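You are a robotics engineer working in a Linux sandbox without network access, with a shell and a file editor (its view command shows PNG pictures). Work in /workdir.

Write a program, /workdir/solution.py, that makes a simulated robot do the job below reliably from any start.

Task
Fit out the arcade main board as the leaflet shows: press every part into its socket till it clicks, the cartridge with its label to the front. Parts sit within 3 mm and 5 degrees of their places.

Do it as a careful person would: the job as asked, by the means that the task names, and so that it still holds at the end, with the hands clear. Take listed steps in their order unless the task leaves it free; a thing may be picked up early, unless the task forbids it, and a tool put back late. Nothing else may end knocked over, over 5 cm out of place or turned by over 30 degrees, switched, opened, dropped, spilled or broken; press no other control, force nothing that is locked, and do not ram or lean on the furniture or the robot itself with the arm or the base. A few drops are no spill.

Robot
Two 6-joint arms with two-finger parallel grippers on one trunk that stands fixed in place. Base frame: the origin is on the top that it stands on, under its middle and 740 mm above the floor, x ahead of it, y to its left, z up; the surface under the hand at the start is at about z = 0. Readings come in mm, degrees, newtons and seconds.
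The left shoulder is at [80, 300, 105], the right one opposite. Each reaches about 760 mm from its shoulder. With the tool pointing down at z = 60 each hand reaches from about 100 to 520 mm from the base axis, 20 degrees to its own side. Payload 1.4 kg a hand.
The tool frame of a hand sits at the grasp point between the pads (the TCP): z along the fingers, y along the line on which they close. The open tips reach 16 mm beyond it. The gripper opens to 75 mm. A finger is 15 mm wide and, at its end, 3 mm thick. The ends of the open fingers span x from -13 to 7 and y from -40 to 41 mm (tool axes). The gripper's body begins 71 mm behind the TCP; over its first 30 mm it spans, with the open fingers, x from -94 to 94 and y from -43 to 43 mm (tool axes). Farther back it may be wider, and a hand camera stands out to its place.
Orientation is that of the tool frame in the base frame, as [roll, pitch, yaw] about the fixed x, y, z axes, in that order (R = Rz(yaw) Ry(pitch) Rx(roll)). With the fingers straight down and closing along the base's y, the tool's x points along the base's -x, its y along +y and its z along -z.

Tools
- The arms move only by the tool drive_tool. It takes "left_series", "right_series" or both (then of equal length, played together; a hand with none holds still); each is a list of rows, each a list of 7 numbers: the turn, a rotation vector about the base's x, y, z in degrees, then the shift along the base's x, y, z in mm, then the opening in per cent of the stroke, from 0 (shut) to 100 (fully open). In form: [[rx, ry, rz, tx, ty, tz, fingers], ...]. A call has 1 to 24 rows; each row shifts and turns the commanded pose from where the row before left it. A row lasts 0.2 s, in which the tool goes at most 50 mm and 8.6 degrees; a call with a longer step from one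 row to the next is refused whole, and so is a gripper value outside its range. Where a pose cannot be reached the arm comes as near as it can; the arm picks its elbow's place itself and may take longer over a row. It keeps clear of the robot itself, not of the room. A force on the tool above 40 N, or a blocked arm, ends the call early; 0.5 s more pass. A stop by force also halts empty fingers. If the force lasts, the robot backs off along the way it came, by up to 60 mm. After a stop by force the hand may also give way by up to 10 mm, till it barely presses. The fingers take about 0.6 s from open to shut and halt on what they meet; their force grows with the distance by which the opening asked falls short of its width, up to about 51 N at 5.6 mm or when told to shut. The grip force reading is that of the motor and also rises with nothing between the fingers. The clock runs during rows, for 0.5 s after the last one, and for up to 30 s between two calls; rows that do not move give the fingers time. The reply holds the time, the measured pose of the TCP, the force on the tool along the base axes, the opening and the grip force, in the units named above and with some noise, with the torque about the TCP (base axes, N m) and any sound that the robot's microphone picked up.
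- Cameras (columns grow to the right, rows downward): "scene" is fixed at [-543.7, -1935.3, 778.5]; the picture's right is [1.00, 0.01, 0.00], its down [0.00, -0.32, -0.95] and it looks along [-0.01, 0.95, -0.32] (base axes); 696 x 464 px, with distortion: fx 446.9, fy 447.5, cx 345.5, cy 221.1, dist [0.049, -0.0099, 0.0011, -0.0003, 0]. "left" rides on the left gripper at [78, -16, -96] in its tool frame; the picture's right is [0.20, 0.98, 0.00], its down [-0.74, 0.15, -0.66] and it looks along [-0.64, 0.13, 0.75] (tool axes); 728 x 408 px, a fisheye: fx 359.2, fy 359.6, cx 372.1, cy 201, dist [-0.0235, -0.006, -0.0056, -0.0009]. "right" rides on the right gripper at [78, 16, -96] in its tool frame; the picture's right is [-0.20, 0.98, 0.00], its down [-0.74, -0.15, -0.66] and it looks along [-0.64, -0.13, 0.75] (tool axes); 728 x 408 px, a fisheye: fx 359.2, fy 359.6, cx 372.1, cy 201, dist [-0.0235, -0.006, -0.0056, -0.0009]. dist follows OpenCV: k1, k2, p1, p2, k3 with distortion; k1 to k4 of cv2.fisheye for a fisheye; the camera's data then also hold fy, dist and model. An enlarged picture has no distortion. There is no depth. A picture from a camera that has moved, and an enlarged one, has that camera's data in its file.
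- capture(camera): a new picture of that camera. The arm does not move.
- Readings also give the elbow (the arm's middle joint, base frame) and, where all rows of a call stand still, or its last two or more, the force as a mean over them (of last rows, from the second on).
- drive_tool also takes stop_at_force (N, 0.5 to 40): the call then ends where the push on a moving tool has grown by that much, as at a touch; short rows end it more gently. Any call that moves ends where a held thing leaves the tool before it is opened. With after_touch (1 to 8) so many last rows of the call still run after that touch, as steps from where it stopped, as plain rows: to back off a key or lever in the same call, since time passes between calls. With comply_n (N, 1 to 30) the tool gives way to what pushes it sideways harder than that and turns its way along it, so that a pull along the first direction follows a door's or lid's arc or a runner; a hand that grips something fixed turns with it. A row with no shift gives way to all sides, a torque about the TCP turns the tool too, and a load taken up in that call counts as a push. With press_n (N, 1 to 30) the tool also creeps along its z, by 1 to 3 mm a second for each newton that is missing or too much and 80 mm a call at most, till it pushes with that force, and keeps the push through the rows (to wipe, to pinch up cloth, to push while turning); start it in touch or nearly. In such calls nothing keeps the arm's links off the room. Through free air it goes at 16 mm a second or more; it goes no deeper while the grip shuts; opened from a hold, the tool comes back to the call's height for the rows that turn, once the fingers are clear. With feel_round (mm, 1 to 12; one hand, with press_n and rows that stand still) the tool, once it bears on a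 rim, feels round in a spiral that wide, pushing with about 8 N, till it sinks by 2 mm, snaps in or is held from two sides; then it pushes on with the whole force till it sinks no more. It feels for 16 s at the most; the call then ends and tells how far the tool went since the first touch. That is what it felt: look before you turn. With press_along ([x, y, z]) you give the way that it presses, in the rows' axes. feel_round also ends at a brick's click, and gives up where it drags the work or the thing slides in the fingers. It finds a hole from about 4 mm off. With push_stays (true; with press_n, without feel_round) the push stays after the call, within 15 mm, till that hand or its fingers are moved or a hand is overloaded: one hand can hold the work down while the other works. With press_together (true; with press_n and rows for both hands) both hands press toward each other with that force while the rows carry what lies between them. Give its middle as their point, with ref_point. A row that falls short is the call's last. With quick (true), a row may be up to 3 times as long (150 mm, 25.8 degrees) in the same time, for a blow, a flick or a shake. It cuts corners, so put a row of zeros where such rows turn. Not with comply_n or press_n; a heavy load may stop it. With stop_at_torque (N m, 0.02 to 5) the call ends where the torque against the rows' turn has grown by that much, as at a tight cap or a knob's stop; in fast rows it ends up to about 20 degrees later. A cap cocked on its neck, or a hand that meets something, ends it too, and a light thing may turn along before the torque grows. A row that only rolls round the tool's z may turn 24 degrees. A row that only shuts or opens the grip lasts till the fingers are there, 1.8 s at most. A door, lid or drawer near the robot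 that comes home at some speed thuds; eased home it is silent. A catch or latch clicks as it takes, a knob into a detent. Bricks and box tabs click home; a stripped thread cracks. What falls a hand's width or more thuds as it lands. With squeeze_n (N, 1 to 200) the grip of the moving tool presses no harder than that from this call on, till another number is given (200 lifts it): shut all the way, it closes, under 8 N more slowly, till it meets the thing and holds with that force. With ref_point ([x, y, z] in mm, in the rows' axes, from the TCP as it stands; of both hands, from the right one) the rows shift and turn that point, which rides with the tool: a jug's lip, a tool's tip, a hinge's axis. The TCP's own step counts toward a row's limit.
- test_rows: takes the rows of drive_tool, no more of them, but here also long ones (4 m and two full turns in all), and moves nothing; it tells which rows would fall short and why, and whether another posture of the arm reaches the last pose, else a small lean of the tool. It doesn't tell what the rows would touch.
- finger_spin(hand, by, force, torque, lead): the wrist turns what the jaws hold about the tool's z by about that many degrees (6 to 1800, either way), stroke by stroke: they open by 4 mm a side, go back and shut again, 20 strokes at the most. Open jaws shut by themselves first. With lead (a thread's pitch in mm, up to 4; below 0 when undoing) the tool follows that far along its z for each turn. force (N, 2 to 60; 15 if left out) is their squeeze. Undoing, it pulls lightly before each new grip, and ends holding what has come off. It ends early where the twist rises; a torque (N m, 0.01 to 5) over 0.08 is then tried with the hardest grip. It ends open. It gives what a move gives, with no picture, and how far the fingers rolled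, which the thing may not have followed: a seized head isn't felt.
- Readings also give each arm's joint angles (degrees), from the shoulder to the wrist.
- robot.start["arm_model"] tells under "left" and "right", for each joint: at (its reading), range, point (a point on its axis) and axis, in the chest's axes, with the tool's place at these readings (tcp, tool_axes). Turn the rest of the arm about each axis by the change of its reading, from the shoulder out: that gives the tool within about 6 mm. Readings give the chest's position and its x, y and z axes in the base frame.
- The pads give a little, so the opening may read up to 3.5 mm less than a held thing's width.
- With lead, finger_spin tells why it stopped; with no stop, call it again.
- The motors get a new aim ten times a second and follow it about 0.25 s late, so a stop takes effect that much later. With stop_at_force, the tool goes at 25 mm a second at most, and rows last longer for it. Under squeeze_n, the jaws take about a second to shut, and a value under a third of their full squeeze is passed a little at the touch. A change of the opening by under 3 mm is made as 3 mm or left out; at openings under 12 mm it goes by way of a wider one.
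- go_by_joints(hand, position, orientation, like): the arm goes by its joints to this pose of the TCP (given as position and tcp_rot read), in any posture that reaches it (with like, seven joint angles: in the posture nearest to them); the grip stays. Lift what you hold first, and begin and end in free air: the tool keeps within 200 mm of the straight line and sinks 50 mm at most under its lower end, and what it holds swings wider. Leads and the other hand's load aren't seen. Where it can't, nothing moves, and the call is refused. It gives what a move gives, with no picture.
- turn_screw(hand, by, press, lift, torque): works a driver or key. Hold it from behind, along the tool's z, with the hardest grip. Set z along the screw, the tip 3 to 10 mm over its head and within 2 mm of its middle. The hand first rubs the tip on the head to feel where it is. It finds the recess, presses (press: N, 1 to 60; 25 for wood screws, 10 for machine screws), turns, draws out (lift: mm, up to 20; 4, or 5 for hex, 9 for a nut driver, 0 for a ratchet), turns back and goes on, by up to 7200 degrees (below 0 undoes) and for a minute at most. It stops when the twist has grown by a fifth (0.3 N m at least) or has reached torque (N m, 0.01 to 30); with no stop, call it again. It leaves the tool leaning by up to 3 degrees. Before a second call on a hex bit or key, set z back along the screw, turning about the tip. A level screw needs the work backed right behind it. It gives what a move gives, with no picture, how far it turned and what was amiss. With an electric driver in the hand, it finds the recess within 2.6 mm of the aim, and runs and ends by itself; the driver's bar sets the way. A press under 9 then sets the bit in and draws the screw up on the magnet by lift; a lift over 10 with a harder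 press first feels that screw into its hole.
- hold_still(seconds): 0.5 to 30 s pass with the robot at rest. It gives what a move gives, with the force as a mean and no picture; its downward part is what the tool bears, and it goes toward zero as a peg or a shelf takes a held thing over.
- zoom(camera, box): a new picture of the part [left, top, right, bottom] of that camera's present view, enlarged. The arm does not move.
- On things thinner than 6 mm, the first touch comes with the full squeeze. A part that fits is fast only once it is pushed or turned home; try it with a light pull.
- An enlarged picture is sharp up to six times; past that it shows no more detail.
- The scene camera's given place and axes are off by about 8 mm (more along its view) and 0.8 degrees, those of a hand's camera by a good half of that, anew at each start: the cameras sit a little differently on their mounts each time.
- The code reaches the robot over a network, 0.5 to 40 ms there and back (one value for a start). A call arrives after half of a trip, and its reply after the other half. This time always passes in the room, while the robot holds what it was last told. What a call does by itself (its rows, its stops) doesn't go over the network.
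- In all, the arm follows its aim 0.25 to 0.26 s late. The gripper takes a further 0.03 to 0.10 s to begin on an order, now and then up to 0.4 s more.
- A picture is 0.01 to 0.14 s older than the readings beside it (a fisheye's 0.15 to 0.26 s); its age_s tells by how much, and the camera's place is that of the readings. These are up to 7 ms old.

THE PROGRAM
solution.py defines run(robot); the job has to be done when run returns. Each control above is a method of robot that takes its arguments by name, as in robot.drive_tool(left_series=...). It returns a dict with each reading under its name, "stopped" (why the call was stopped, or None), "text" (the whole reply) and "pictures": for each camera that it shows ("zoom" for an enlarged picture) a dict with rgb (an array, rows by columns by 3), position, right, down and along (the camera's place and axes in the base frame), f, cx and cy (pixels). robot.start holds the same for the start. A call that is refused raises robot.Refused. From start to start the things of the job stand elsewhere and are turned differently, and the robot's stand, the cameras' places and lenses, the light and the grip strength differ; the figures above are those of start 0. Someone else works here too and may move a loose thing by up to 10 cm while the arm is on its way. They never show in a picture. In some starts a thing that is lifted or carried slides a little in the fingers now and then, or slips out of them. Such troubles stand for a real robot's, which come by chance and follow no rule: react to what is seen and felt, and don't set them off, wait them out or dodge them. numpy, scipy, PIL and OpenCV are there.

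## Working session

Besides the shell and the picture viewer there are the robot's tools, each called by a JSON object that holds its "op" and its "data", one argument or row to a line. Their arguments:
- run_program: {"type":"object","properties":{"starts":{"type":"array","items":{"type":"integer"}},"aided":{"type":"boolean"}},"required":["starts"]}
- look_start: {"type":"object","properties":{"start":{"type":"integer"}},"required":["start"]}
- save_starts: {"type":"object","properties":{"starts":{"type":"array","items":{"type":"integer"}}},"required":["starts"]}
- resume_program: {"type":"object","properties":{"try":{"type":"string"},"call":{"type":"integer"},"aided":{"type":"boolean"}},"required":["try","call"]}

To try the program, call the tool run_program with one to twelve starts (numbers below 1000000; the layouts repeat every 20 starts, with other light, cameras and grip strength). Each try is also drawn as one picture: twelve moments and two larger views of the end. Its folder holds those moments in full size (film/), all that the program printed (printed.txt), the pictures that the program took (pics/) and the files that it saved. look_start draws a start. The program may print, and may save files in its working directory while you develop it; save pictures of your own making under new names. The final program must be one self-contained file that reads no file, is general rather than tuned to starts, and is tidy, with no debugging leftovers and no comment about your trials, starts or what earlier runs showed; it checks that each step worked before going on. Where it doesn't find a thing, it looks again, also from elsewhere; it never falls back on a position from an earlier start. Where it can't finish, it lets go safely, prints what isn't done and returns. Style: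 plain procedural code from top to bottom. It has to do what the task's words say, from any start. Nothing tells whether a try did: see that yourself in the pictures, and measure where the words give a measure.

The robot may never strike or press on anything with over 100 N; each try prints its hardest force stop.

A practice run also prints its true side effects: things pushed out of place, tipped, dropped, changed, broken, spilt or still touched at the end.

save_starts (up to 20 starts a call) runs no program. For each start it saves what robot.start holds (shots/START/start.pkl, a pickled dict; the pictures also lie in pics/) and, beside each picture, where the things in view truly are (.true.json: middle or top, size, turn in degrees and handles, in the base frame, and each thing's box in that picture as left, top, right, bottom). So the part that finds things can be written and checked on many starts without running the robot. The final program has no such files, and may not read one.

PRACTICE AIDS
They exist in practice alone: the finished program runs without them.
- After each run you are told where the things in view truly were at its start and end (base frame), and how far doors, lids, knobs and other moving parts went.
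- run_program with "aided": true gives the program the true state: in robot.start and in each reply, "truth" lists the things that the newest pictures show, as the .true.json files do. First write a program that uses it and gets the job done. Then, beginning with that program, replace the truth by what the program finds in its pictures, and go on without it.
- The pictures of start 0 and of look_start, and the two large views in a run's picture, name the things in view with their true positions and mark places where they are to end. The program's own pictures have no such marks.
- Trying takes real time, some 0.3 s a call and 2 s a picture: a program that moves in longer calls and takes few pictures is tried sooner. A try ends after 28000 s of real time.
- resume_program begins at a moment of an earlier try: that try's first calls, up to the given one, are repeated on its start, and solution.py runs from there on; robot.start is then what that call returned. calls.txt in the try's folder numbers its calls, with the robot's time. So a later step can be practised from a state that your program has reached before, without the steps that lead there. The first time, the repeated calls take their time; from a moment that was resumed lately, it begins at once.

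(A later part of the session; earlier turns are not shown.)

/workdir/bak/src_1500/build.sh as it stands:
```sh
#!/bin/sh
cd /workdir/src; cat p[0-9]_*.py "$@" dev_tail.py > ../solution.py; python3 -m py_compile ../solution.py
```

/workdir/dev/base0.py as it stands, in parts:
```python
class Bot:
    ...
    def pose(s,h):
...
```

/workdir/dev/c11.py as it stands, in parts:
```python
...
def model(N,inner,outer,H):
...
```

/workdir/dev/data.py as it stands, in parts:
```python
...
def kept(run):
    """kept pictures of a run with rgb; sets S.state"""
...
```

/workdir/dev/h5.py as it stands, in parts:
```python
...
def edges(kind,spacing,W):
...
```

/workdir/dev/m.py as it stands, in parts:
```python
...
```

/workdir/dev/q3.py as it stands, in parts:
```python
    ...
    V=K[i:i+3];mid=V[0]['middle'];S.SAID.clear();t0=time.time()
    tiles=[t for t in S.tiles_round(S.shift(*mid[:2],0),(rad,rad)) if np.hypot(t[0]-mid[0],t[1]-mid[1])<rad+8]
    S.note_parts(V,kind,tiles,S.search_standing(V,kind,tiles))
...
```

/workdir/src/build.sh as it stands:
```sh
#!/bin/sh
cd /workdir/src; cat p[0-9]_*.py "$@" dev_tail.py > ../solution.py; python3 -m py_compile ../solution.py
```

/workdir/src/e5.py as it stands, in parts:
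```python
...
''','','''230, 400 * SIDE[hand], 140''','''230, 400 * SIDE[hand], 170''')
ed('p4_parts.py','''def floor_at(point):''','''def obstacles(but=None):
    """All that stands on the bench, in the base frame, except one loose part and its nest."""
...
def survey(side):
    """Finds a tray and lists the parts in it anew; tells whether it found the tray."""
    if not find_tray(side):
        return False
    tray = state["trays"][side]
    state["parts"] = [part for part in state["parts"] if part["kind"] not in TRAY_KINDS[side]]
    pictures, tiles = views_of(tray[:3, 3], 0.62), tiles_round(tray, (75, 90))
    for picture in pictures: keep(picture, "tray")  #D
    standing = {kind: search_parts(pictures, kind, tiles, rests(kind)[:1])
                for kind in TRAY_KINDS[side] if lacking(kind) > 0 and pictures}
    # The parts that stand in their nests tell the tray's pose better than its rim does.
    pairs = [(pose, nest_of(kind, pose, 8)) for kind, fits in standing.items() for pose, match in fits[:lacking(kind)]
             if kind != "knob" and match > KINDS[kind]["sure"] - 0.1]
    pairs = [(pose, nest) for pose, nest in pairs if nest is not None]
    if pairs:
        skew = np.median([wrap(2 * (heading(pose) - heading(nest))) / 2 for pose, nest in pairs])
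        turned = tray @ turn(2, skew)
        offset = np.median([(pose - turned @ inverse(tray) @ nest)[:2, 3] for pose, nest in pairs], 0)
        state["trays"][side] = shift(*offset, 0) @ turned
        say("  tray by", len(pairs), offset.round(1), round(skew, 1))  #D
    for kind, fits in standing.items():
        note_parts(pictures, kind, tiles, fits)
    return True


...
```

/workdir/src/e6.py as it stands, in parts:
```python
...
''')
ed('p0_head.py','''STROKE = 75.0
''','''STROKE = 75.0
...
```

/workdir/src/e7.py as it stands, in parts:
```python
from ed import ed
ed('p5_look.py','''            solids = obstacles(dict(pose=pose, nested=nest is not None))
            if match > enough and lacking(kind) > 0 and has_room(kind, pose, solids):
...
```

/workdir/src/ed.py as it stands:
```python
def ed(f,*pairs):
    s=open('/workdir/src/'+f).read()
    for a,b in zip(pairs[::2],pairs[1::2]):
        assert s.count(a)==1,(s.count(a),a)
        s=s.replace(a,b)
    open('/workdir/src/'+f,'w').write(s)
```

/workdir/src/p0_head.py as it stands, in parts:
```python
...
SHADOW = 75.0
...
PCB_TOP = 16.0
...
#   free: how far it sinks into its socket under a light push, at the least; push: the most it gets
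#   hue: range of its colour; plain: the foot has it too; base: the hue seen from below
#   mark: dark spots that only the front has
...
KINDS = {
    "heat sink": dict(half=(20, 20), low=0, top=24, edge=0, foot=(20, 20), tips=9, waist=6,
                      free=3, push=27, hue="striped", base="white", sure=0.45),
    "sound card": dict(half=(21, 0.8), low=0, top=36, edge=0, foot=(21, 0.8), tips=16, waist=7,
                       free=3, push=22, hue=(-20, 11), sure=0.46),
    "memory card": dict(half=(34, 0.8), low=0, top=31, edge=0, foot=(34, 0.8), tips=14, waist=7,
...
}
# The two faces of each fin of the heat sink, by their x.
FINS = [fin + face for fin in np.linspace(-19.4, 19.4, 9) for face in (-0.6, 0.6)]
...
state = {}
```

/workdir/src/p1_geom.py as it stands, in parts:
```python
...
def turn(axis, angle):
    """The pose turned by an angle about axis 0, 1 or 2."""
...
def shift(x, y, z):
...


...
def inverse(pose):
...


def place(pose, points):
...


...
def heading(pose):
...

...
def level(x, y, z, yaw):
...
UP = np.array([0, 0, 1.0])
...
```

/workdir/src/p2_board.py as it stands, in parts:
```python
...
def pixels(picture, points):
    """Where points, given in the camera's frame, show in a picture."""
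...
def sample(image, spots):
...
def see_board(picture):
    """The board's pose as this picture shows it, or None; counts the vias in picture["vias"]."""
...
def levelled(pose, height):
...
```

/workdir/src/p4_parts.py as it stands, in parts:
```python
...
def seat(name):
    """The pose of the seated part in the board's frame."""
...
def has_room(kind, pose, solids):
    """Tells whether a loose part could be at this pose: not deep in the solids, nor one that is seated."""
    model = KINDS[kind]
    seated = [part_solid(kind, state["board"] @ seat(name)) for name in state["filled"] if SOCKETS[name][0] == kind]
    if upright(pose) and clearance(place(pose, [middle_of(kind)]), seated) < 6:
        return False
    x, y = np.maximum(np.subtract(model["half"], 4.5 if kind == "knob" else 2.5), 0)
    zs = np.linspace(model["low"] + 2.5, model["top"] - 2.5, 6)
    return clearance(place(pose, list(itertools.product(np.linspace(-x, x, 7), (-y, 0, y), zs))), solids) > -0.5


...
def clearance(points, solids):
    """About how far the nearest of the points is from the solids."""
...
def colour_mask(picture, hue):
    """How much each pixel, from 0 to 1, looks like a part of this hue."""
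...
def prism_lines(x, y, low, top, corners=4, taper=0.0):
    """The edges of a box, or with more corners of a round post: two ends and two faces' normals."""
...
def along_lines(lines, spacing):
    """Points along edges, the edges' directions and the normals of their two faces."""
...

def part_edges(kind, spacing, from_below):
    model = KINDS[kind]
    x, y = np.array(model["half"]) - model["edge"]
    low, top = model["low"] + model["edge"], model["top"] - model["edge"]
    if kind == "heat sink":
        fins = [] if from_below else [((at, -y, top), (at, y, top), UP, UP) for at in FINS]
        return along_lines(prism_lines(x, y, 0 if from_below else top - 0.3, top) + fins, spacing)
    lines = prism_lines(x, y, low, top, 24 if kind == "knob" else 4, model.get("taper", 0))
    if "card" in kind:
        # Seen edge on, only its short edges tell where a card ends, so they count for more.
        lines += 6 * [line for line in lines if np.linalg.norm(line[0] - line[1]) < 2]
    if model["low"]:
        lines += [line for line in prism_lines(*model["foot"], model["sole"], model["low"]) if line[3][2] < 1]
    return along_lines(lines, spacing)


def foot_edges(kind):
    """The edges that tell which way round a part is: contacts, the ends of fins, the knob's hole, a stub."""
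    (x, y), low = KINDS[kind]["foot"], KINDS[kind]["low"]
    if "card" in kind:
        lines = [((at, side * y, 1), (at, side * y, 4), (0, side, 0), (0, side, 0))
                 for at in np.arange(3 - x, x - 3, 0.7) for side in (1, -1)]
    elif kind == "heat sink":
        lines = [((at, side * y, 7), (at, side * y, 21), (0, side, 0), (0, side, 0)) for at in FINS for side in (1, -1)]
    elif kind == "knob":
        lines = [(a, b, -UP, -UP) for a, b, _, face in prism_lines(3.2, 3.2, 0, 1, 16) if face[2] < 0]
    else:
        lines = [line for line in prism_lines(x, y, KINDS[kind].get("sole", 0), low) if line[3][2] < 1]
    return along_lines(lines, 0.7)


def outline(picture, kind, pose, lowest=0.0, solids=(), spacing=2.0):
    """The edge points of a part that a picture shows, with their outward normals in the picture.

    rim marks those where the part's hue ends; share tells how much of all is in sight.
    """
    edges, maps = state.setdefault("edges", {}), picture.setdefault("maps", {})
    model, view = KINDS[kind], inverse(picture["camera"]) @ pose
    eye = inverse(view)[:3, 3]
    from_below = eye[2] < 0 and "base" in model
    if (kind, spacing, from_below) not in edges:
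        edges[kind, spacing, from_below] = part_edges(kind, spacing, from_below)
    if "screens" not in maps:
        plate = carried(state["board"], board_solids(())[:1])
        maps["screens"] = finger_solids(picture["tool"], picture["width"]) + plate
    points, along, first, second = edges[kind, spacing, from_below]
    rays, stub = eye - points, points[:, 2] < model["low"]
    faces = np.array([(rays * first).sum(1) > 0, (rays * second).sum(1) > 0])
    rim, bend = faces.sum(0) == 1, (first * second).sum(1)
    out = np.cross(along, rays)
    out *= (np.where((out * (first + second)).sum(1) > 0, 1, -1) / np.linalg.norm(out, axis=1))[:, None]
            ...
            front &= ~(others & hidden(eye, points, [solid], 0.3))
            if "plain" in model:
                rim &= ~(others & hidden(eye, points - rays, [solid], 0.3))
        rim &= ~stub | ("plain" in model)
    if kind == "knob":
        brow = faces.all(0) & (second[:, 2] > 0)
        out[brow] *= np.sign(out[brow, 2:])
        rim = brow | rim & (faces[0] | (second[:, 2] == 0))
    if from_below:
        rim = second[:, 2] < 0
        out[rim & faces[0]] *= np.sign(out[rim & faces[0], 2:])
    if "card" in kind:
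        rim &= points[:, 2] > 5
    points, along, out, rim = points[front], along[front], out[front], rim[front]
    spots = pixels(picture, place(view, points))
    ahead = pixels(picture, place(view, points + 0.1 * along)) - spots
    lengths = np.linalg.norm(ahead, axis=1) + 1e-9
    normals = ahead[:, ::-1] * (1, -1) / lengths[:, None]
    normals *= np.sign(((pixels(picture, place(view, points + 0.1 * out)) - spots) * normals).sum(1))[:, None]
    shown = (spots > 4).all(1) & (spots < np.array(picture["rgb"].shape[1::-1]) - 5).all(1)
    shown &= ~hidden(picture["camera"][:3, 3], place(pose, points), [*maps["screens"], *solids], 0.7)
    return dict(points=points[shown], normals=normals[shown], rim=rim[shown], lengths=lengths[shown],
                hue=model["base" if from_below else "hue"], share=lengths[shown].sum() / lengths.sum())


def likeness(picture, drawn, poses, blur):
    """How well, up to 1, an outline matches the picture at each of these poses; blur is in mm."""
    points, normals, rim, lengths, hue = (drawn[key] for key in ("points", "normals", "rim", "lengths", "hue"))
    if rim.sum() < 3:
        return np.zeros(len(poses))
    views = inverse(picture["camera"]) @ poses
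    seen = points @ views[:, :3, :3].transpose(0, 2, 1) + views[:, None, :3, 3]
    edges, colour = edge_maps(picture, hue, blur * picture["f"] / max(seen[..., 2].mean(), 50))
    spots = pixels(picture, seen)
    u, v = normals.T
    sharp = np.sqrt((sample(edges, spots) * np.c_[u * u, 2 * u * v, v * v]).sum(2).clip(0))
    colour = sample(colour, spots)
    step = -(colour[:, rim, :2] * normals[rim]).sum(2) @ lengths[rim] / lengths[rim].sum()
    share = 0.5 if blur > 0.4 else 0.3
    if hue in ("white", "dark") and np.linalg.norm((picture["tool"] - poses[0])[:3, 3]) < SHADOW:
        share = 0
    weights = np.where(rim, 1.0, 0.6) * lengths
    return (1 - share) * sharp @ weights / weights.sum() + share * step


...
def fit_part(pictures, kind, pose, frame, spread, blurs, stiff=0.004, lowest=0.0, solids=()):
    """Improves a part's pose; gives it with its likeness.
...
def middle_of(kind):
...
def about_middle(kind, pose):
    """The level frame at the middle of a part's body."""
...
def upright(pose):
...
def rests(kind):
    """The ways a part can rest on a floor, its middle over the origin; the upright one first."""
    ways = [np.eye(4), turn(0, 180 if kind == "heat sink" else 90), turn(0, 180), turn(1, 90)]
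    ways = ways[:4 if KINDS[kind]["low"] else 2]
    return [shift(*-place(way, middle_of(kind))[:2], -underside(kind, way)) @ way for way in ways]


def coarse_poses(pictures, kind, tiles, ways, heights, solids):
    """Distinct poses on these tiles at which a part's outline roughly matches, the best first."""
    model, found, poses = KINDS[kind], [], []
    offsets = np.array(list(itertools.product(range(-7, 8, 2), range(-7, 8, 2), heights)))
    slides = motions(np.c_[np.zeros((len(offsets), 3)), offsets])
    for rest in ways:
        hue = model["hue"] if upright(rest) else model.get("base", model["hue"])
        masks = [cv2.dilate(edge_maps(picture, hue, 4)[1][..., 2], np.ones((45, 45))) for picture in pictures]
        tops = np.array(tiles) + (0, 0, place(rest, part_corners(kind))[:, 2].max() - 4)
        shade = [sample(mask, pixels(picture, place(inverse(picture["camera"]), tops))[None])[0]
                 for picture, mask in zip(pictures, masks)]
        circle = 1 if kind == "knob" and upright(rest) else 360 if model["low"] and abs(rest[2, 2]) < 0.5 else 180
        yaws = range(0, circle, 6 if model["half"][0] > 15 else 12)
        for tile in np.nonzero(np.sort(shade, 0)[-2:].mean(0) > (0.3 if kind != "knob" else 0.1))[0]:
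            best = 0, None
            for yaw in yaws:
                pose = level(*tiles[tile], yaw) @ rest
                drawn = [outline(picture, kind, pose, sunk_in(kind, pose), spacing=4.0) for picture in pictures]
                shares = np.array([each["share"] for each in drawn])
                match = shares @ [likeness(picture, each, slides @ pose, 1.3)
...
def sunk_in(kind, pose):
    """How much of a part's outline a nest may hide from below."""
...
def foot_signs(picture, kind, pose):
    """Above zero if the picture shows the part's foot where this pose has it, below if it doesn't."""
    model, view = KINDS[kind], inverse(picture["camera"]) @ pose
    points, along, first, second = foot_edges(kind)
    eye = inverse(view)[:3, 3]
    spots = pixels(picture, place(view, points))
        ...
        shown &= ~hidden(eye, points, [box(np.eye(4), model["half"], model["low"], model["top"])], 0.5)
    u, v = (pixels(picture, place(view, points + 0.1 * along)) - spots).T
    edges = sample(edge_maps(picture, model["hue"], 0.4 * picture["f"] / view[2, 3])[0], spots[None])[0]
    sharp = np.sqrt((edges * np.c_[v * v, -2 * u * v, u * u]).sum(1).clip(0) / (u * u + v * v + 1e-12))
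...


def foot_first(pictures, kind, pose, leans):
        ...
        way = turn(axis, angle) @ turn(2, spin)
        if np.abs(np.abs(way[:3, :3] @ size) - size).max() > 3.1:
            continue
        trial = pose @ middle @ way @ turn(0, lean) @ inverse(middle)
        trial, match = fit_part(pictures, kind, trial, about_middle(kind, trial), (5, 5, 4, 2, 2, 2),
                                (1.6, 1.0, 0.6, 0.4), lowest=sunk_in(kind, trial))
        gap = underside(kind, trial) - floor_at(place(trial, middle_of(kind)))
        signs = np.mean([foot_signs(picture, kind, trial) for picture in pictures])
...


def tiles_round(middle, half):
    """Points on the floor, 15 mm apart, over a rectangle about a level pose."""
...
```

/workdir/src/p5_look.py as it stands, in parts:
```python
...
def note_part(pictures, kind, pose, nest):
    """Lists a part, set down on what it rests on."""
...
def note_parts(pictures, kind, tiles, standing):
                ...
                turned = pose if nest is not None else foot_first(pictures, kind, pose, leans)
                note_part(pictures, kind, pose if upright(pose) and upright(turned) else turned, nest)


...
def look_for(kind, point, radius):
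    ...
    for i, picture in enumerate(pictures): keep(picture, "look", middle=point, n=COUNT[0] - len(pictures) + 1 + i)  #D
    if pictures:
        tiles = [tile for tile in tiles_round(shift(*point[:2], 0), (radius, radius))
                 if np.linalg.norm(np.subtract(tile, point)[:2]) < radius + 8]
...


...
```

View /workdir/v/a.png

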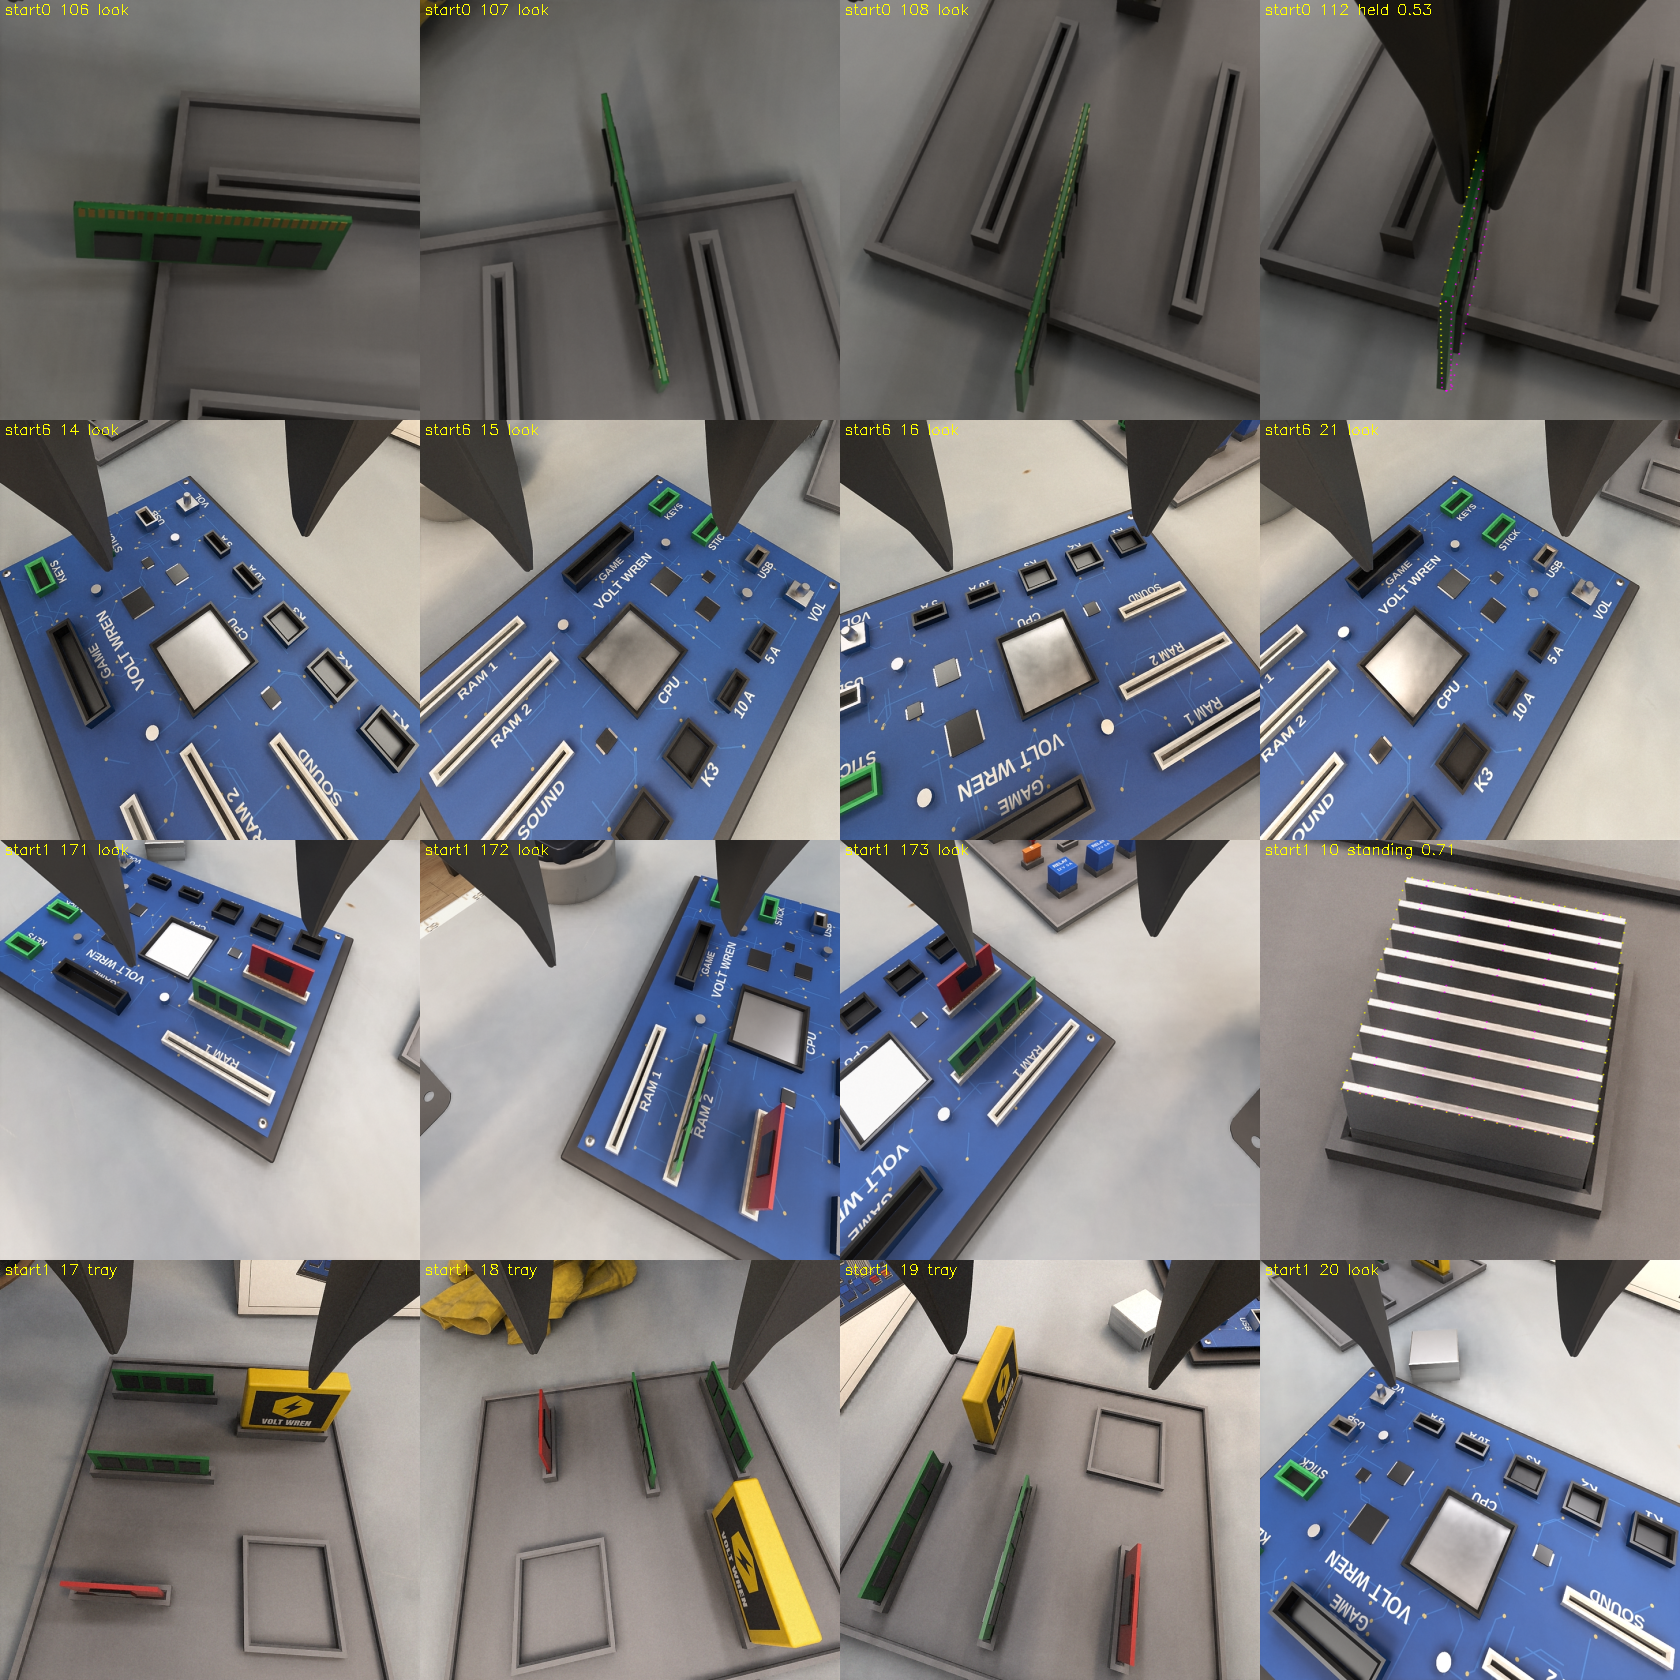

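```bash
cd /workdir/src; PYTHONPATH=. python3 - <<'E'
from ed import ed
ed('p4_parts.py',
'''    if upright(pose) and clearance(place(pose, [middle_of(kind)]), seated) < 6:''',
'''    if clearance(place(pose, [middle_of(kind)]), seated) < (6 if abs(pose[2, 2]) > 0.9 else 2):''')
ed('p5_look.py',
'''                note_part(pictures, kind, pose if upright(pose) and upright(turned) else turned, nest)''',
'''                if has_room(kind, shift(0, 0, 9) @ turned, solids):
                    note_part(pictures, kind, pose if upright(pose) and upright(turned) else turned, nest)''')
E
./build.sh; cd ../dev; python3 q3.py 036_start1:RAM_1:171:90
cat > g1.py <<'E'
from data import *
import pickle,re,os
# gold at both long edges of every inspected card
for run in sorted(os.listdir('/workdir/runs')):
    if run[:3] not in ('033','034','036'): continue
    lines=open(f'/workdir/runs/{run}/debug.txt',errors='ignore').read().split('\n');cases=[];last=None
    for l in lines:
        m=re.match(r'\s+\[(\d+)\] (look|tray)',l)
        if m: last=int(m.group(1))
        m=re.match(r'  found (\w+ card) \[(.*)\] heading (\S+) tilt (\S+) $',l)
        if m: cases.append((last-2,m.group(1),np.array(m.group(2).split(),float),float(m.group(3)),float(m.group(4))))
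    if not cases: continue
    K,L=kept(run);S.state['board']=S.level(900,0,16,0);S.state.pop('edges',None)
    for i,kind,at,head,tilt in cases[:7]:
        V=[dict(k) for k in K[i:i+3]]
        fits=[]
        for s in (1,-1):
            p=S.level(*at,head)@S.turn(0,s*tilt);fits.append(S.fit_part(V,kind,p,S.about_middle(kind,p),(6,6,2,1,1,1),(1,.6,.4)))
        p,mt=max(fits,key=lambda f:f[1]);mid=S.shift(*S.middle_of(kind));out=[]
        for q in (p,p@mid@S.turn(0,180)@S.inverse(mid)):
            g=[]
            for v in V:
                pts,al,f,s=S.foot_edges(kind);view=S.inverse(v['camera'])@q;eye=S.inverse(view)[:3,3];sp=S.pixels(v,S.place(view,pts))
                sh=(((eye-pts)*f).sum(1)>20)&(sp>4).all(1)&(sp<len(v['rgb'])-5).all(1)
                g.append((sh*S.sample(S.colour_mask(v,(15,70)),sp[None])[0]).mean())
            out.append('signs %5.2f gold %.2f'%(np.mean([S.foot_signs(v,kind,q) for v in V]),np.mean(g)))
        print(run,i,kind[:3],'tilt %3d match %.2f'%(tilt,mt),*out,sep='  ')
    del K,L
E
python3 g1.py
```

```text
036_start1:RAM_1:171:90 17s fits memory card [] fits memory card [0.67, 0.67, 0.65, 0.65, 0.65, 0.65] found memory card [ 206. -120.5 16. ] heading 103 tilt 0
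033_start0  42  sou  tilt  87 match 0.53  signs  0.06 gold 0.44  signs -0.07 gold 0.00
033_start0  44  sou  tilt  91 match 0.72  signs  0.11 gold 0.43  signs -0.13 gold 0.00
033_start0  47  sou  tilt  90 match 0.66  signs  0.11 gold 0.46  signs -0.13 gold 0.00
033_start0  49  sou  tilt  90 match 0.71  signs  0.10 gold 0.43  signs -0.13 gold 0.00
033_start0  52  sou  tilt  90 match 0.67  signs  0.11 gold 0.45  signs -0.12 gold 0.00
033_start0  54  sou  tilt  89 match 0.78  signs  0.10 gold 0.43  signs -0.13 gold 0.00
033_start0  57  sou  tilt  90 match 0.68  signs  0.11 gold 0.45  signs -0.13 gold 0.00
033_start12  106  sou  tilt  91 match 0.65  signs  0.12 gold 0.44  signs -0.10 gold 0.00
033_start12  109  sou  tilt  92 match 0.71  signs  0.11 gold 0.39  signs -0.11 gold 0.00
033_start12  149  mem  tilt   0 match 0.42  signs -0.02 gold 0.00  signs -0.02 gold 0.00
033_start14  72  sou  tilt 110 match 0.68  signs  0.03 gold 0.22  signs -0.02 gold 0.00
033_start14  75  sou  tilt 107 match 0.68  signs  0.08 gold 0.39  signs -0.12 gold 0.00
033_start14  84  sou  tilt 111 match 0.65  signs  0.12 gold 0.50  signs -0.11 gold 0.00
033_start14  87  sou  tilt 111 match 0.77  signs  0.12 gold 0.40  signs -0.13 gold 0.00
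033_start14  96  sou  tilt 114 match 0.71  signs  0.13 gold 0.50  signs -0.12 gold 0.00
033_start14  99  sou  tilt 114 match 0.77  signs  0.12 gold 0.39  signs -0.13 gold 0.00
033_start14  142  mem  tilt  74 match 0.69  signs -0.00 gold 0.43  signs -0.12 gold 0.00
033_start6  75  sou  tilt  72 match 0.64  signs  0.07 gold 0.47  signs -0.12 gold 0.00
033_start6  78  sou  tilt  71 match 0.61  signs  0.10 gold 0.37  signs -0.13 gold 0.00
033_start6  86  sou  tilt  72 match 0.68  signs  0.10 gold 0.50  signs -0.12 gold 0.00
033_start6  89  sou  tilt  72 match 0.67  signs  0.09 gold 0.36  signs -0.13 gold 0.00
033_start6  96  sou  tilt  71 match 0.71  signs  0.10 gold 0.50  signs -0.12 gold 0.00
033_start6  99  sou  tilt  71 match 0.61  signs  0.10 gold 0.36  signs -0.13 gold 0.00
033_start6  105  sou  tilt  71 match 0.74  signs  0.10 gold 0.50  signs -0.12 gold 0.00
034_start0  46  sou  tilt  92 match 0.65  signs  0.06 gold 0.33  signs -0.12 gold 0.00
034_start0  49  sou  tilt  89 match 0.66  signs  0.10 gold 0.36  signs -0.13 gold 0.00
034_start0  81  mem  tilt  93 match 0.47  signs -0.04 gold 0.18  signs -0.12 gold 0.00
034_start12  27  sou  tilt 108 match 0.15  signs -0.03 gold 0.04  signs -0.00 gold 0.00
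034_start12  30  sou  tilt  19 match 0.22  signs  0.05 gold 0.03  signs -0.05 gold 0.00
034_start12  96  sou  tilt 105 match 0.14  signs -0.05 gold 0.06  signs -0.05 gold 0.00
034_start12  99  sou  tilt 107 match 0.13  signs -0.07 gold 0.04  signs -0.05 gold 0.00
034_start12  135  mem  tilt   0 match 0.61  signs  0.03 gold 0.40  signs -0.05 gold 0.00
034_start14  107  sou  tilt  69 match 0.70  signs  0.07 gold 0.41  signs -0.11 gold 0.00
034_start14  110  sou  tilt  68 match 0.75  signs  0.11 gold 0.37  signs -0.13 gold 0.00
034_start14  142  mem  tilt 106 match 0.60  signs  0.04 gold 0.31  signs -0.12 gold 0.00
034_start14  145  mem  tilt 107 match 0.62  signs  0.12 gold 0.30  signs -0.12 gold 0.00
034_start14  152  mem  tilt 107 match 0.60  signs  0.12 gold 0.42  signs -0.11 gold 0.00
034_start14  155  mem  tilt 107 match 0.67  signs  0.12 gold 0.30  signs -0.13 gold 0.00
034_start14  162  mem  tilt  79 match 0.53  signs  0.13 gold 0.43  signs -0.12 gold 0.00
034_start6  3  mem  tilt  17 match 0.42  signs -0.00 gold 0.00  signs  0.04 gold 0.00
034_start6  93  sou  tilt  78 match 0.65  signs  0.04 gold 0.44  signs -0.12 gold 0.00
034_start6  96  sou  tilt  77 match 0.64  signs  0.09 gold 0.36  signs -0.13 gold 0.00
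034_start6  149  mem  tilt  91 match 0.41  signs  0.04 gold 0.27  signs -0.12 gold 0.00
034_start6  152  mem  tilt  97 match 0.48  signs  0.04 gold 0.28  signs -0.13 gold 0.00
036_start0  33  sou  tilt  92 match 0.61  signs  0.10 gold 0.27  signs -0.12 gold 0.00
036_start0  36  sou  tilt  90 match 0.60  signs  0.07 gold 0.37  signs -0.12 gold 0.00
036_start0  42  sou  tilt  92 match 0.64  signs  0.06 gold 0.49  signs -0.12 gold 0.00
036_start0  45  sou  tilt  89 match 0.67  signs  0.10 gold 0.37  signs -0.13 gold 0.00
036_start0  48  sou  tilt  89 match 0.64  signs  0.06 gold 0.49  signs -0.12 gold 0.00
036_start0  51  sou  tilt  92 match 0.64  signs  0.10 gold 0.37  signs -0.13 gold 0.00
036_start0  54  sou  tilt  92 match 0.65  signs  0.06 gold 0.49  signs -0.12 gold 0.00
036_start1  115  sou  tilt  77 match 0.68  signs  0.10 gold 0.42  signs -0.10 gold 0.00
036_start1  118  sou  tilt  77 match 0.67  signs  0.11 gold 0.35  signs -0.12 gold 0.00
036_start1  128  sou  tilt  90 match 0.71  signs  0.13 gold 0.47  signs -0.11 gold 0.00
036_start1  131  sou  tilt  90 match 0.66  signs  0.11 gold 0.37  signs -0.13 gold 0.00
036_start1  171  mem  tilt   0 match 0.57  signs -0.03 gold 0.04  signs -0.05 gold 0.00
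036_start1  178  mem  tilt  94 match 0.54  signs  0.10 gold 0.25  signs -0.13 gold 0.00
036_start1  181  mem  tilt  93 match 0.54  signs  0.06 gold 0.11  signs -0.11 gold 0.00
036_start14  33  sou  tilt 100 match 0.71  signs  0.03 gold 0.28  signs -0.05 gold 0.00
036_start14  36  sou  tilt 101 match 0.78  signs  0.09 gold 0.35  signs -0.13 gold 0.00
036_start14  49  sou  tilt  97 match 0.69  signs  0.06 gold 0.48  signs -0.12 gold 0.00
036_start14  52  sou  tilt  96 match 0.71  signs  0.09 gold 0.36  signs -0.12 gold 0.00
036_start14  59  sou  tilt  90 match 0.70  signs  0.13 gold 0.50  signs -0.11 gold 0.00
036_start14  62  sou  tilt  90 match 0.72  signs  0.11 gold 0.40  signs -0.12 gold 0.00
036_start14  99  mem  tilt  87 match 0.56  signs  0.13 gold 0.32  signs -0.12 gold 0.00
036_start6  87  sou  tilt  82 match 0.66  signs  0.12 gold 0.39  signs -0.11 gold 0.00
036_start6  90  sou  tilt  82 match 0.77  signs  0.10 gold 0.29  signs -0.12 gold 0.00
036_start6  97  sou  tilt  89 match 0.66  signs  0.13 gold 0.48  signs -0.11 gold 0.00
036_start6  100  sou  tilt  91 match 0.78  signs  0.11 gold 0.34  signs -0.12 gold 0.00
036_start6  139  mem  tilt  69 match 0.61  signs  0.11 gold 0.36  signs -0.12 gold 0.00
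036_start6  142  mem  tilt  70 match 0.71  signs  0.12 gold 0.29  signs -0.13 gold 0.00
```

```bash
cd /workdir/dev; cat > q5.py <<'E'
from data import *
K,L=kept('036_start1')
for n in ('CPU','SOUND','RAM 2','RAM 1','GAME'):
    s=pickle.loads(L['states'][n][1]);print(n,s['board'][:2,3],round(S.heading(s['board'])),s['filled'],(s['board']@S.seat('RAM 2'))[:2,3])
for i in (162,164,166,171,172,173):
    k=K[i];b=k.get('board') if k['tag']=='board' else S.see_board(k);print(i,k['tag'],None if b is None else (b[:3,3],round(S.heading(b))))
E
python3 q5.py
```

```text
CPU [361.93 -31.69] 103 [] [ 350.96 -114.53]
SOUND [210.61 -43.3 ] 102 [] [ 197.94 -125.91]
RAM 2 [217.74 -38.41] 103 ['SOUND'] [ 205.5  -121.08]
RAM 1 [210.44 -42.7 ] 102 ['SOUND', 'RAM 2'] [ 197.89 -125.32]
GAME [210.44 -42.7 ] 102 ['SOUND', 'RAM 2'] [ 197.89 -125.32]
162 board (array([210.47, -42.87,  15.8 ]), 103)
164 board (array([209.86, -43.38,  16.1 ]), 102)
166 board (array([210.44, -42.7 ,  16.37]), 102)
171 look (array([218.25, -37.68,  14.66]), 103)
172 look (array([218.07, -39.09,  14.17]), 103)
173 look (array([218.83, -37.92,  15.11]), 103)
```

```bash
cd /workdir/src; PYTHONPATH=. python3 - <<'E'
from ed import ed
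ed('p5_look.py',
'''    if pictures:
        tiles = [tile for tile in tiles_round(shift(*point[:2], 0), (radius, radius))''',
'''    for picture in pictures:
        # Seated parts must not pass for loose ones, so the board is placed as these very pictures show it.
        board = see_board(picture)
        if board is not None and picture["vias"] > 6:
            state["board"] = levelled(board, PCB_TOP)
    if pictures:
        tiles = [tile for tile in tiles_round(shift(*point[:2], 0), (radius, radius))''')
ed('p4_parts.py',
'''    u, v = (pixels(picture, place(view, points + 0.1 * along)) - spots).T
''','''    if "card" in kind:
        return (shown * (0.5 * sample(colour_mask(picture, GOLD), spots[None])[0] - 0.2)).mean()
    u, v = (pixels(picture, place(view, points + 0.1 * along)) - spots).T
''')
ed('p0_head.py','# The two faces of each fin','# The hue of the contacts at the foot of a card.\nGOLD = (15, 70)\n# The two faces of each fin')
E
./build.sh; cd ../dev; python3 - <<'E'
s=open('q3.py').read()
s=s.replace("    tiles=[t","    for v in V:\n        b=S.see_board(v)\n        if b is not None and v['vias']>6: S.state['board']=S.levelled(b,16)\n    tiles=[t")
open('q3.py','w').write(s)
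E
W=2 python3 q3.py 036_start1:RAM_1:171:90 036_start0:RAM_1:106:30; python3 - <<'E'
from data import *
K,L=kept('036_start6')
print([(i,k['middle'][:2].round().tolist()) for i,k in enumerate(K[:78]) if k['tag']=='look' and np.hypot(*(k['middle'][:2]-(240,241)))<100])
E
```

```text
036_start1:RAM_1:171:90 12s fits memory card [] fits memory card [0.24, 0.24, 0.24, 0.23, 0.22, 0.22]
      way 0 0 0 0 match 0.54 signs -0.03 gap -1.3 score 0.61 tilt 7
      way 0 180 0 0 match 0.49 signs -0.03 gap -5.9 score 0.39 tilt 174
036_start0:RAM_1:106:30 11s fits memory card [] fits memory card [0.59, 0.59, 0.59, 0.59, 0.58, 0.58] found memory card [416.4 252.2 6.8] heading -87 tilt 6
[(38, [245.0, 222.0]), (39, [245.0, 222.0]), (40, [245.0, 222.0])]
```

```bash
cd /workdir/src; PYTHONPATH=. python3 - <<'E'
from ed import ed
ed('p4_parts.py',
'''        if np.abs(np.abs(way[:3, :3] @ size) - size).max() > 3.1:
            continue
        trial = pose @ middle @ way @ turn(0, lean) @ inverse(middle)
        trial, match = fit_part(pictures, kind, trial, about_middle(kind, trial), (5, 5, 4, 2, 2, 2),
                                (1.6, 1.0, 0.6, 0.4), lowest=sunk_in(kind, trial))
''','''        unlike = np.abs(np.abs(way[:3, :3] @ size) - size).max()
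        if unlike > 3.1:
            continue
        trial = pose @ middle @ way @ turn(0, lean) @ inverse(middle)
        same = "card" in kind and lean == 0 and unlike < 0.1
        spread, blurs = ((1, 1, 1, 0.4, 0.4, 0.4), (0.4,)) if same else ((5, 5, 4, 2, 2, 2), (1.6, 1.0, 0.6, 0.4))
        trial, match = fit_part(pictures, kind, trial, about_middle(kind, trial), spread, blurs,
                                lowest=sunk_in(kind, trial))
''')
E
./build.sh; cd ../dev; W=2 python3 q3.py 036_start0:RAM_1:106:30 036_start0:RAM_1:103:90 034_start0:RAM_1:84:30 036_start14:SOUND:33:90; python3 m.py 3 560 036_start6:38,39,40 036_start1:26,27,28
```

```text
      way 0 0 0 0 match 0.53 signs -0.03 gap -1.2 score 0.61 tilt 6
      way 0 180 0 0 match 0.43 signs 0.02 gap -1.2 score 0.50 tilt 174
036_start0:RAM_1:106:30 12s fits memory card [] fits memory card [0.59, 0.59, 0.59, 0.59, 0.58, 0.58] found memory card [416.4 252.2 6.8] heading -87 tilt 6Traceback (most recent call last):
  File "/workdir/dev/q3.py", line 11, in <module>
    V=K[i:i+3];mid=V[0]['middle'];S.SAID.clear();t0=time.time()
                   ~~~~^^^^^^^^^^
KeyError: 'middle'
```

View /workdir/v/a.png

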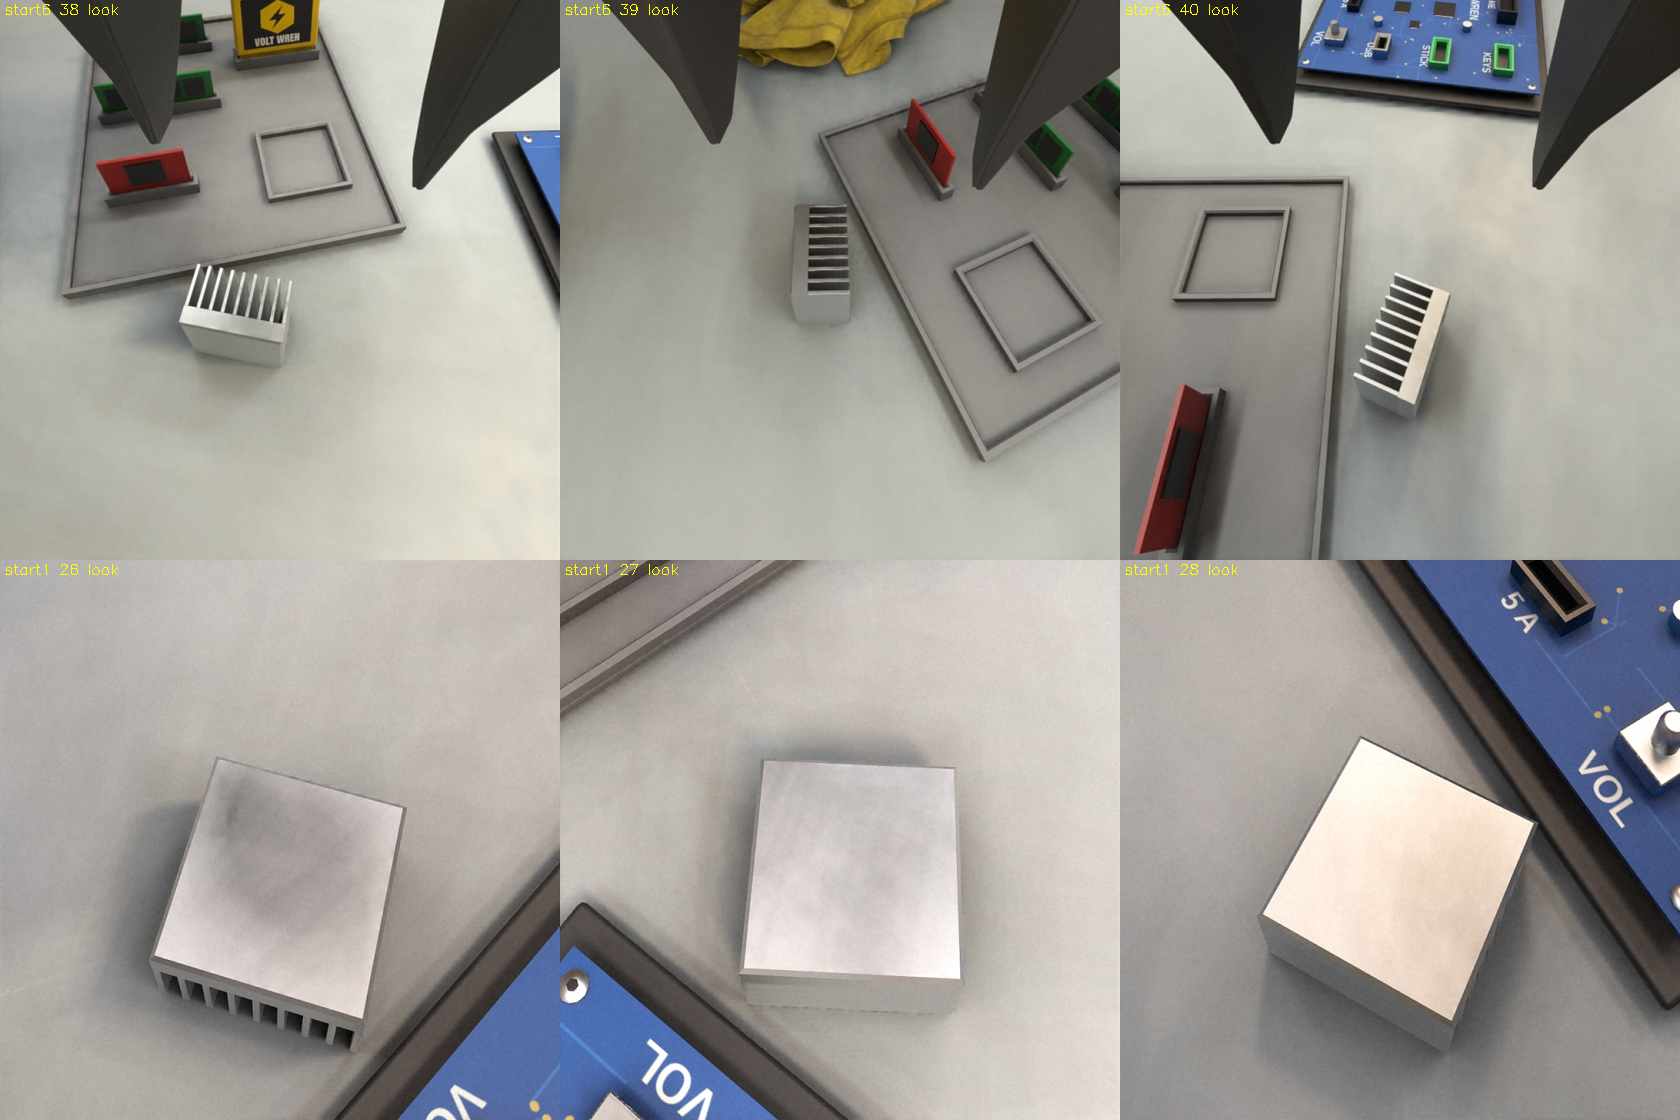

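```bash
cd /workdir/src; PYTHONPATH=. python3 - <<'E'
from ed import ed
ed('p4_parts.py',
'''        return (shown * (0.5 * sample(colour_mask(picture, GOLD), spots[None])[0] - 0.2)).mean()''',
'''        return min(4 * (shown * sample(colour_mask(picture, GOLD), spots[None])[0]).mean(), 0.6) - 0.4 * shown.mean()''',
'def part_edges(kind, spacing, from_below):','''def comb_lines(low, top):
    """The ends of the heat sink's fins."""
    y = KINDS["heat sink"]["half"][1]
    return [((x, side * y, low), (x, side * y, top), (0, side, 0), (0, side, 0)) for x in FINS for side in (1, -1)]


def part_edges(kind, spacing, toppled):''',
'''        fins = [] if from_below else [((at, -y, top), (at, y, top), UP, UP) for at in FINS]
        return along_lines(prism_lines(x, y, 0 if from_below else top - 0.3, top) + fins, spacing)''',
'''        body = prism_lines(x, y, 0, top) + comb_lines(7, top) if toppled else prism_lines(x, y, top - 0.3, top)
        return along_lines(body + [((at, -y, top), (at, y, top), UP, UP) for at in FINS], spacing)''',
'''        lines = [((at, side * y, 7), (at, side * y, 21), (0, side, 0), (0, side, 0)) for at in FINS for side in (1, -1)]''',
'''        lines = comb_lines(7, 21)''',
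'''    from_below = eye[2] < 0 and "base" in model
    if (kind, spacing, from_below) not in edges:
        edges[kind, spacing, from_below] = part_edges(kind, spacing, from_below)''',
'''    toppled = kind == "heat sink" and pose[2, 2] < 0.7
    if (kind, spacing, toppled) not in edges:
        edges[kind, spacing, toppled] = part_edges(kind, spacing, toppled)''',
'edges[kind, spacing, from_below]\n    rays','edges[kind, spacing, toppled]\n    rays',
'''    if from_below:
        rim = second[:, 2] < 0
        out[rim & faces[0]] *= np.sign(out[rim & faces[0], 2:])
''','''    if toppled:
        rim = points[:, 2] < 0.1 if eye[2] < 0 and pose[2, 2] < -0.7 else front
''',
'''    return dict(points=points[shown], normals=normals[shown], rim=rim[shown], lengths=lengths[shown],
                hue=model["base" if from_below else "hue"], share=lengths[shown].sum() / lengths.sum())''',
'''    shaded = model["hue"] in ("white", "dark") and np.linalg.norm((picture["tool"] - pose)[:3, 3]) < SHADOW
    return dict(points=points[shown], normals=normals[shown], rim=rim[shown], lengths=lengths[shown],
                hue=model["hue"], edges_only=toppled or shaded, share=lengths[shown].sum() / lengths.sum())''',
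'''    share = 0.5 if blur > 0.4 else 0.3
    if hue in ("white", "dark") and np.linalg.norm((picture["tool"] - poses[0])[:3, 3]) < SHADOW:
        share = 0
''','''    share = 0 if drawn["edges_only"] else 0.5 if blur > 0.4 else 0.3
''',
'''    ways = [np.eye(4), turn(0, 180 if kind == "heat sink" else 90), turn(0, 180), turn(1, 90)]
    ways = ways[:4 if KINDS[kind]["low"] else 2]''',
'''    ways = [np.eye(4), turn(0, 90), turn(0, 180), turn(1, 90)][:2 if "card" in kind or kind == "knob" else 4]''',
'''        hue = model["hue"] if upright(rest) else model.get("base", model["hue"])''',
'''        hue = model.get("flats", model["hue"]) if rest[2, 1] + rest[2, 2] < 0.5 else model["hue"]''',
'''        circle = 1 if kind == "knob" and upright(rest) else 360 if model["low"] and abs(rest[2, 2]) < 0.5 else 180''',
'''        circle = 1 if kind == "knob" and upright(rest) else 360 if len(ways) > 2 and abs(rest[2, 2]) < 0.5 else 180''')
ed('p0_head.py','base="white"','flats="white"','base: the hue seen from below','flats: that of the faces without fins')
E
./build.sh; cd ../dev; W=3 python3 q3.py 036_start0:RAM_1:106:30 036_start6:CPU:38:90 036_start1:CPU:26:30 036_start1:CPU:23:90 | cut -c1-230
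```

```text
      way 0 180 0 0 match 0.43 signs 0.13 gap -1.2 score 0.61 tilt 174
      way 0 0 0 0 match 0.53 signs -0.07 gap -1.2 score 0.58 tilt 6
036_start0:RAM_1:106:30 14s fits memory card [] fits memory card [0.59, 0.59, 0.59, 0.59, 0.58, 0.58] found memory card [415.1 249.3 39. ] heading 93 tilt 174
      way 0 0 0 0 match 0.51 signs 0.20 gap 3.9 score 0.74 tilt 89
      way 0 180 0 0 match 0.44 signs 0.14 gap 4.1 score 0.62 tilt 91
      way 0 180 90 0 match 0.44 signs -0.02 gap 4.0 score 0.45 tilt 91
036_start6:CPU:38:90 58s fits heat sink [] fits heat sink [0.53, 0.53, 0.52, 0.52, 0.47, 0.44] found heat sink [232.4 243. 23.9] heading 69 tilt 89
      way 0 0 90 -25 match 0.44 signs -0.03 gap -1.5 score 0.46 tilt 175
      way 0 0 0 0 match 0.44 signs -0.00 gap 2.4 score 0.44 tilt 169
      way 0 0 90 0 match 0.45 signs -0.03 gap 2.7 score 0.42 tilt 168
036_start1:CPU:26:30 37s fits heat sink [] fits heat sink [0.51, 0.51, 0.5, 0.48, 0.47, 0.43] found heat sink [312.6 65.2 26. ] heading -46 tilt 175
      way 0 0 90 0 match 0.55 signs 0.08 gap -2.4 score 0.66 tilt 176
      way 0 0 0 0 match 0.54 signs -0.02 gap -2.4 score 0.56 tilt 175
      way 0 180 90 0 match 0.34 signs 0.04 gap -2.1 score 0.50 tilt 5
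036_start1:CPU:23:90 90s fits heat sink [] fits heat sink [0.57, 0.54, 0.54, 0.54, 0.54, 0.53] found heat sink [311.7 65. 25.8] heading 44 tilt 176
```

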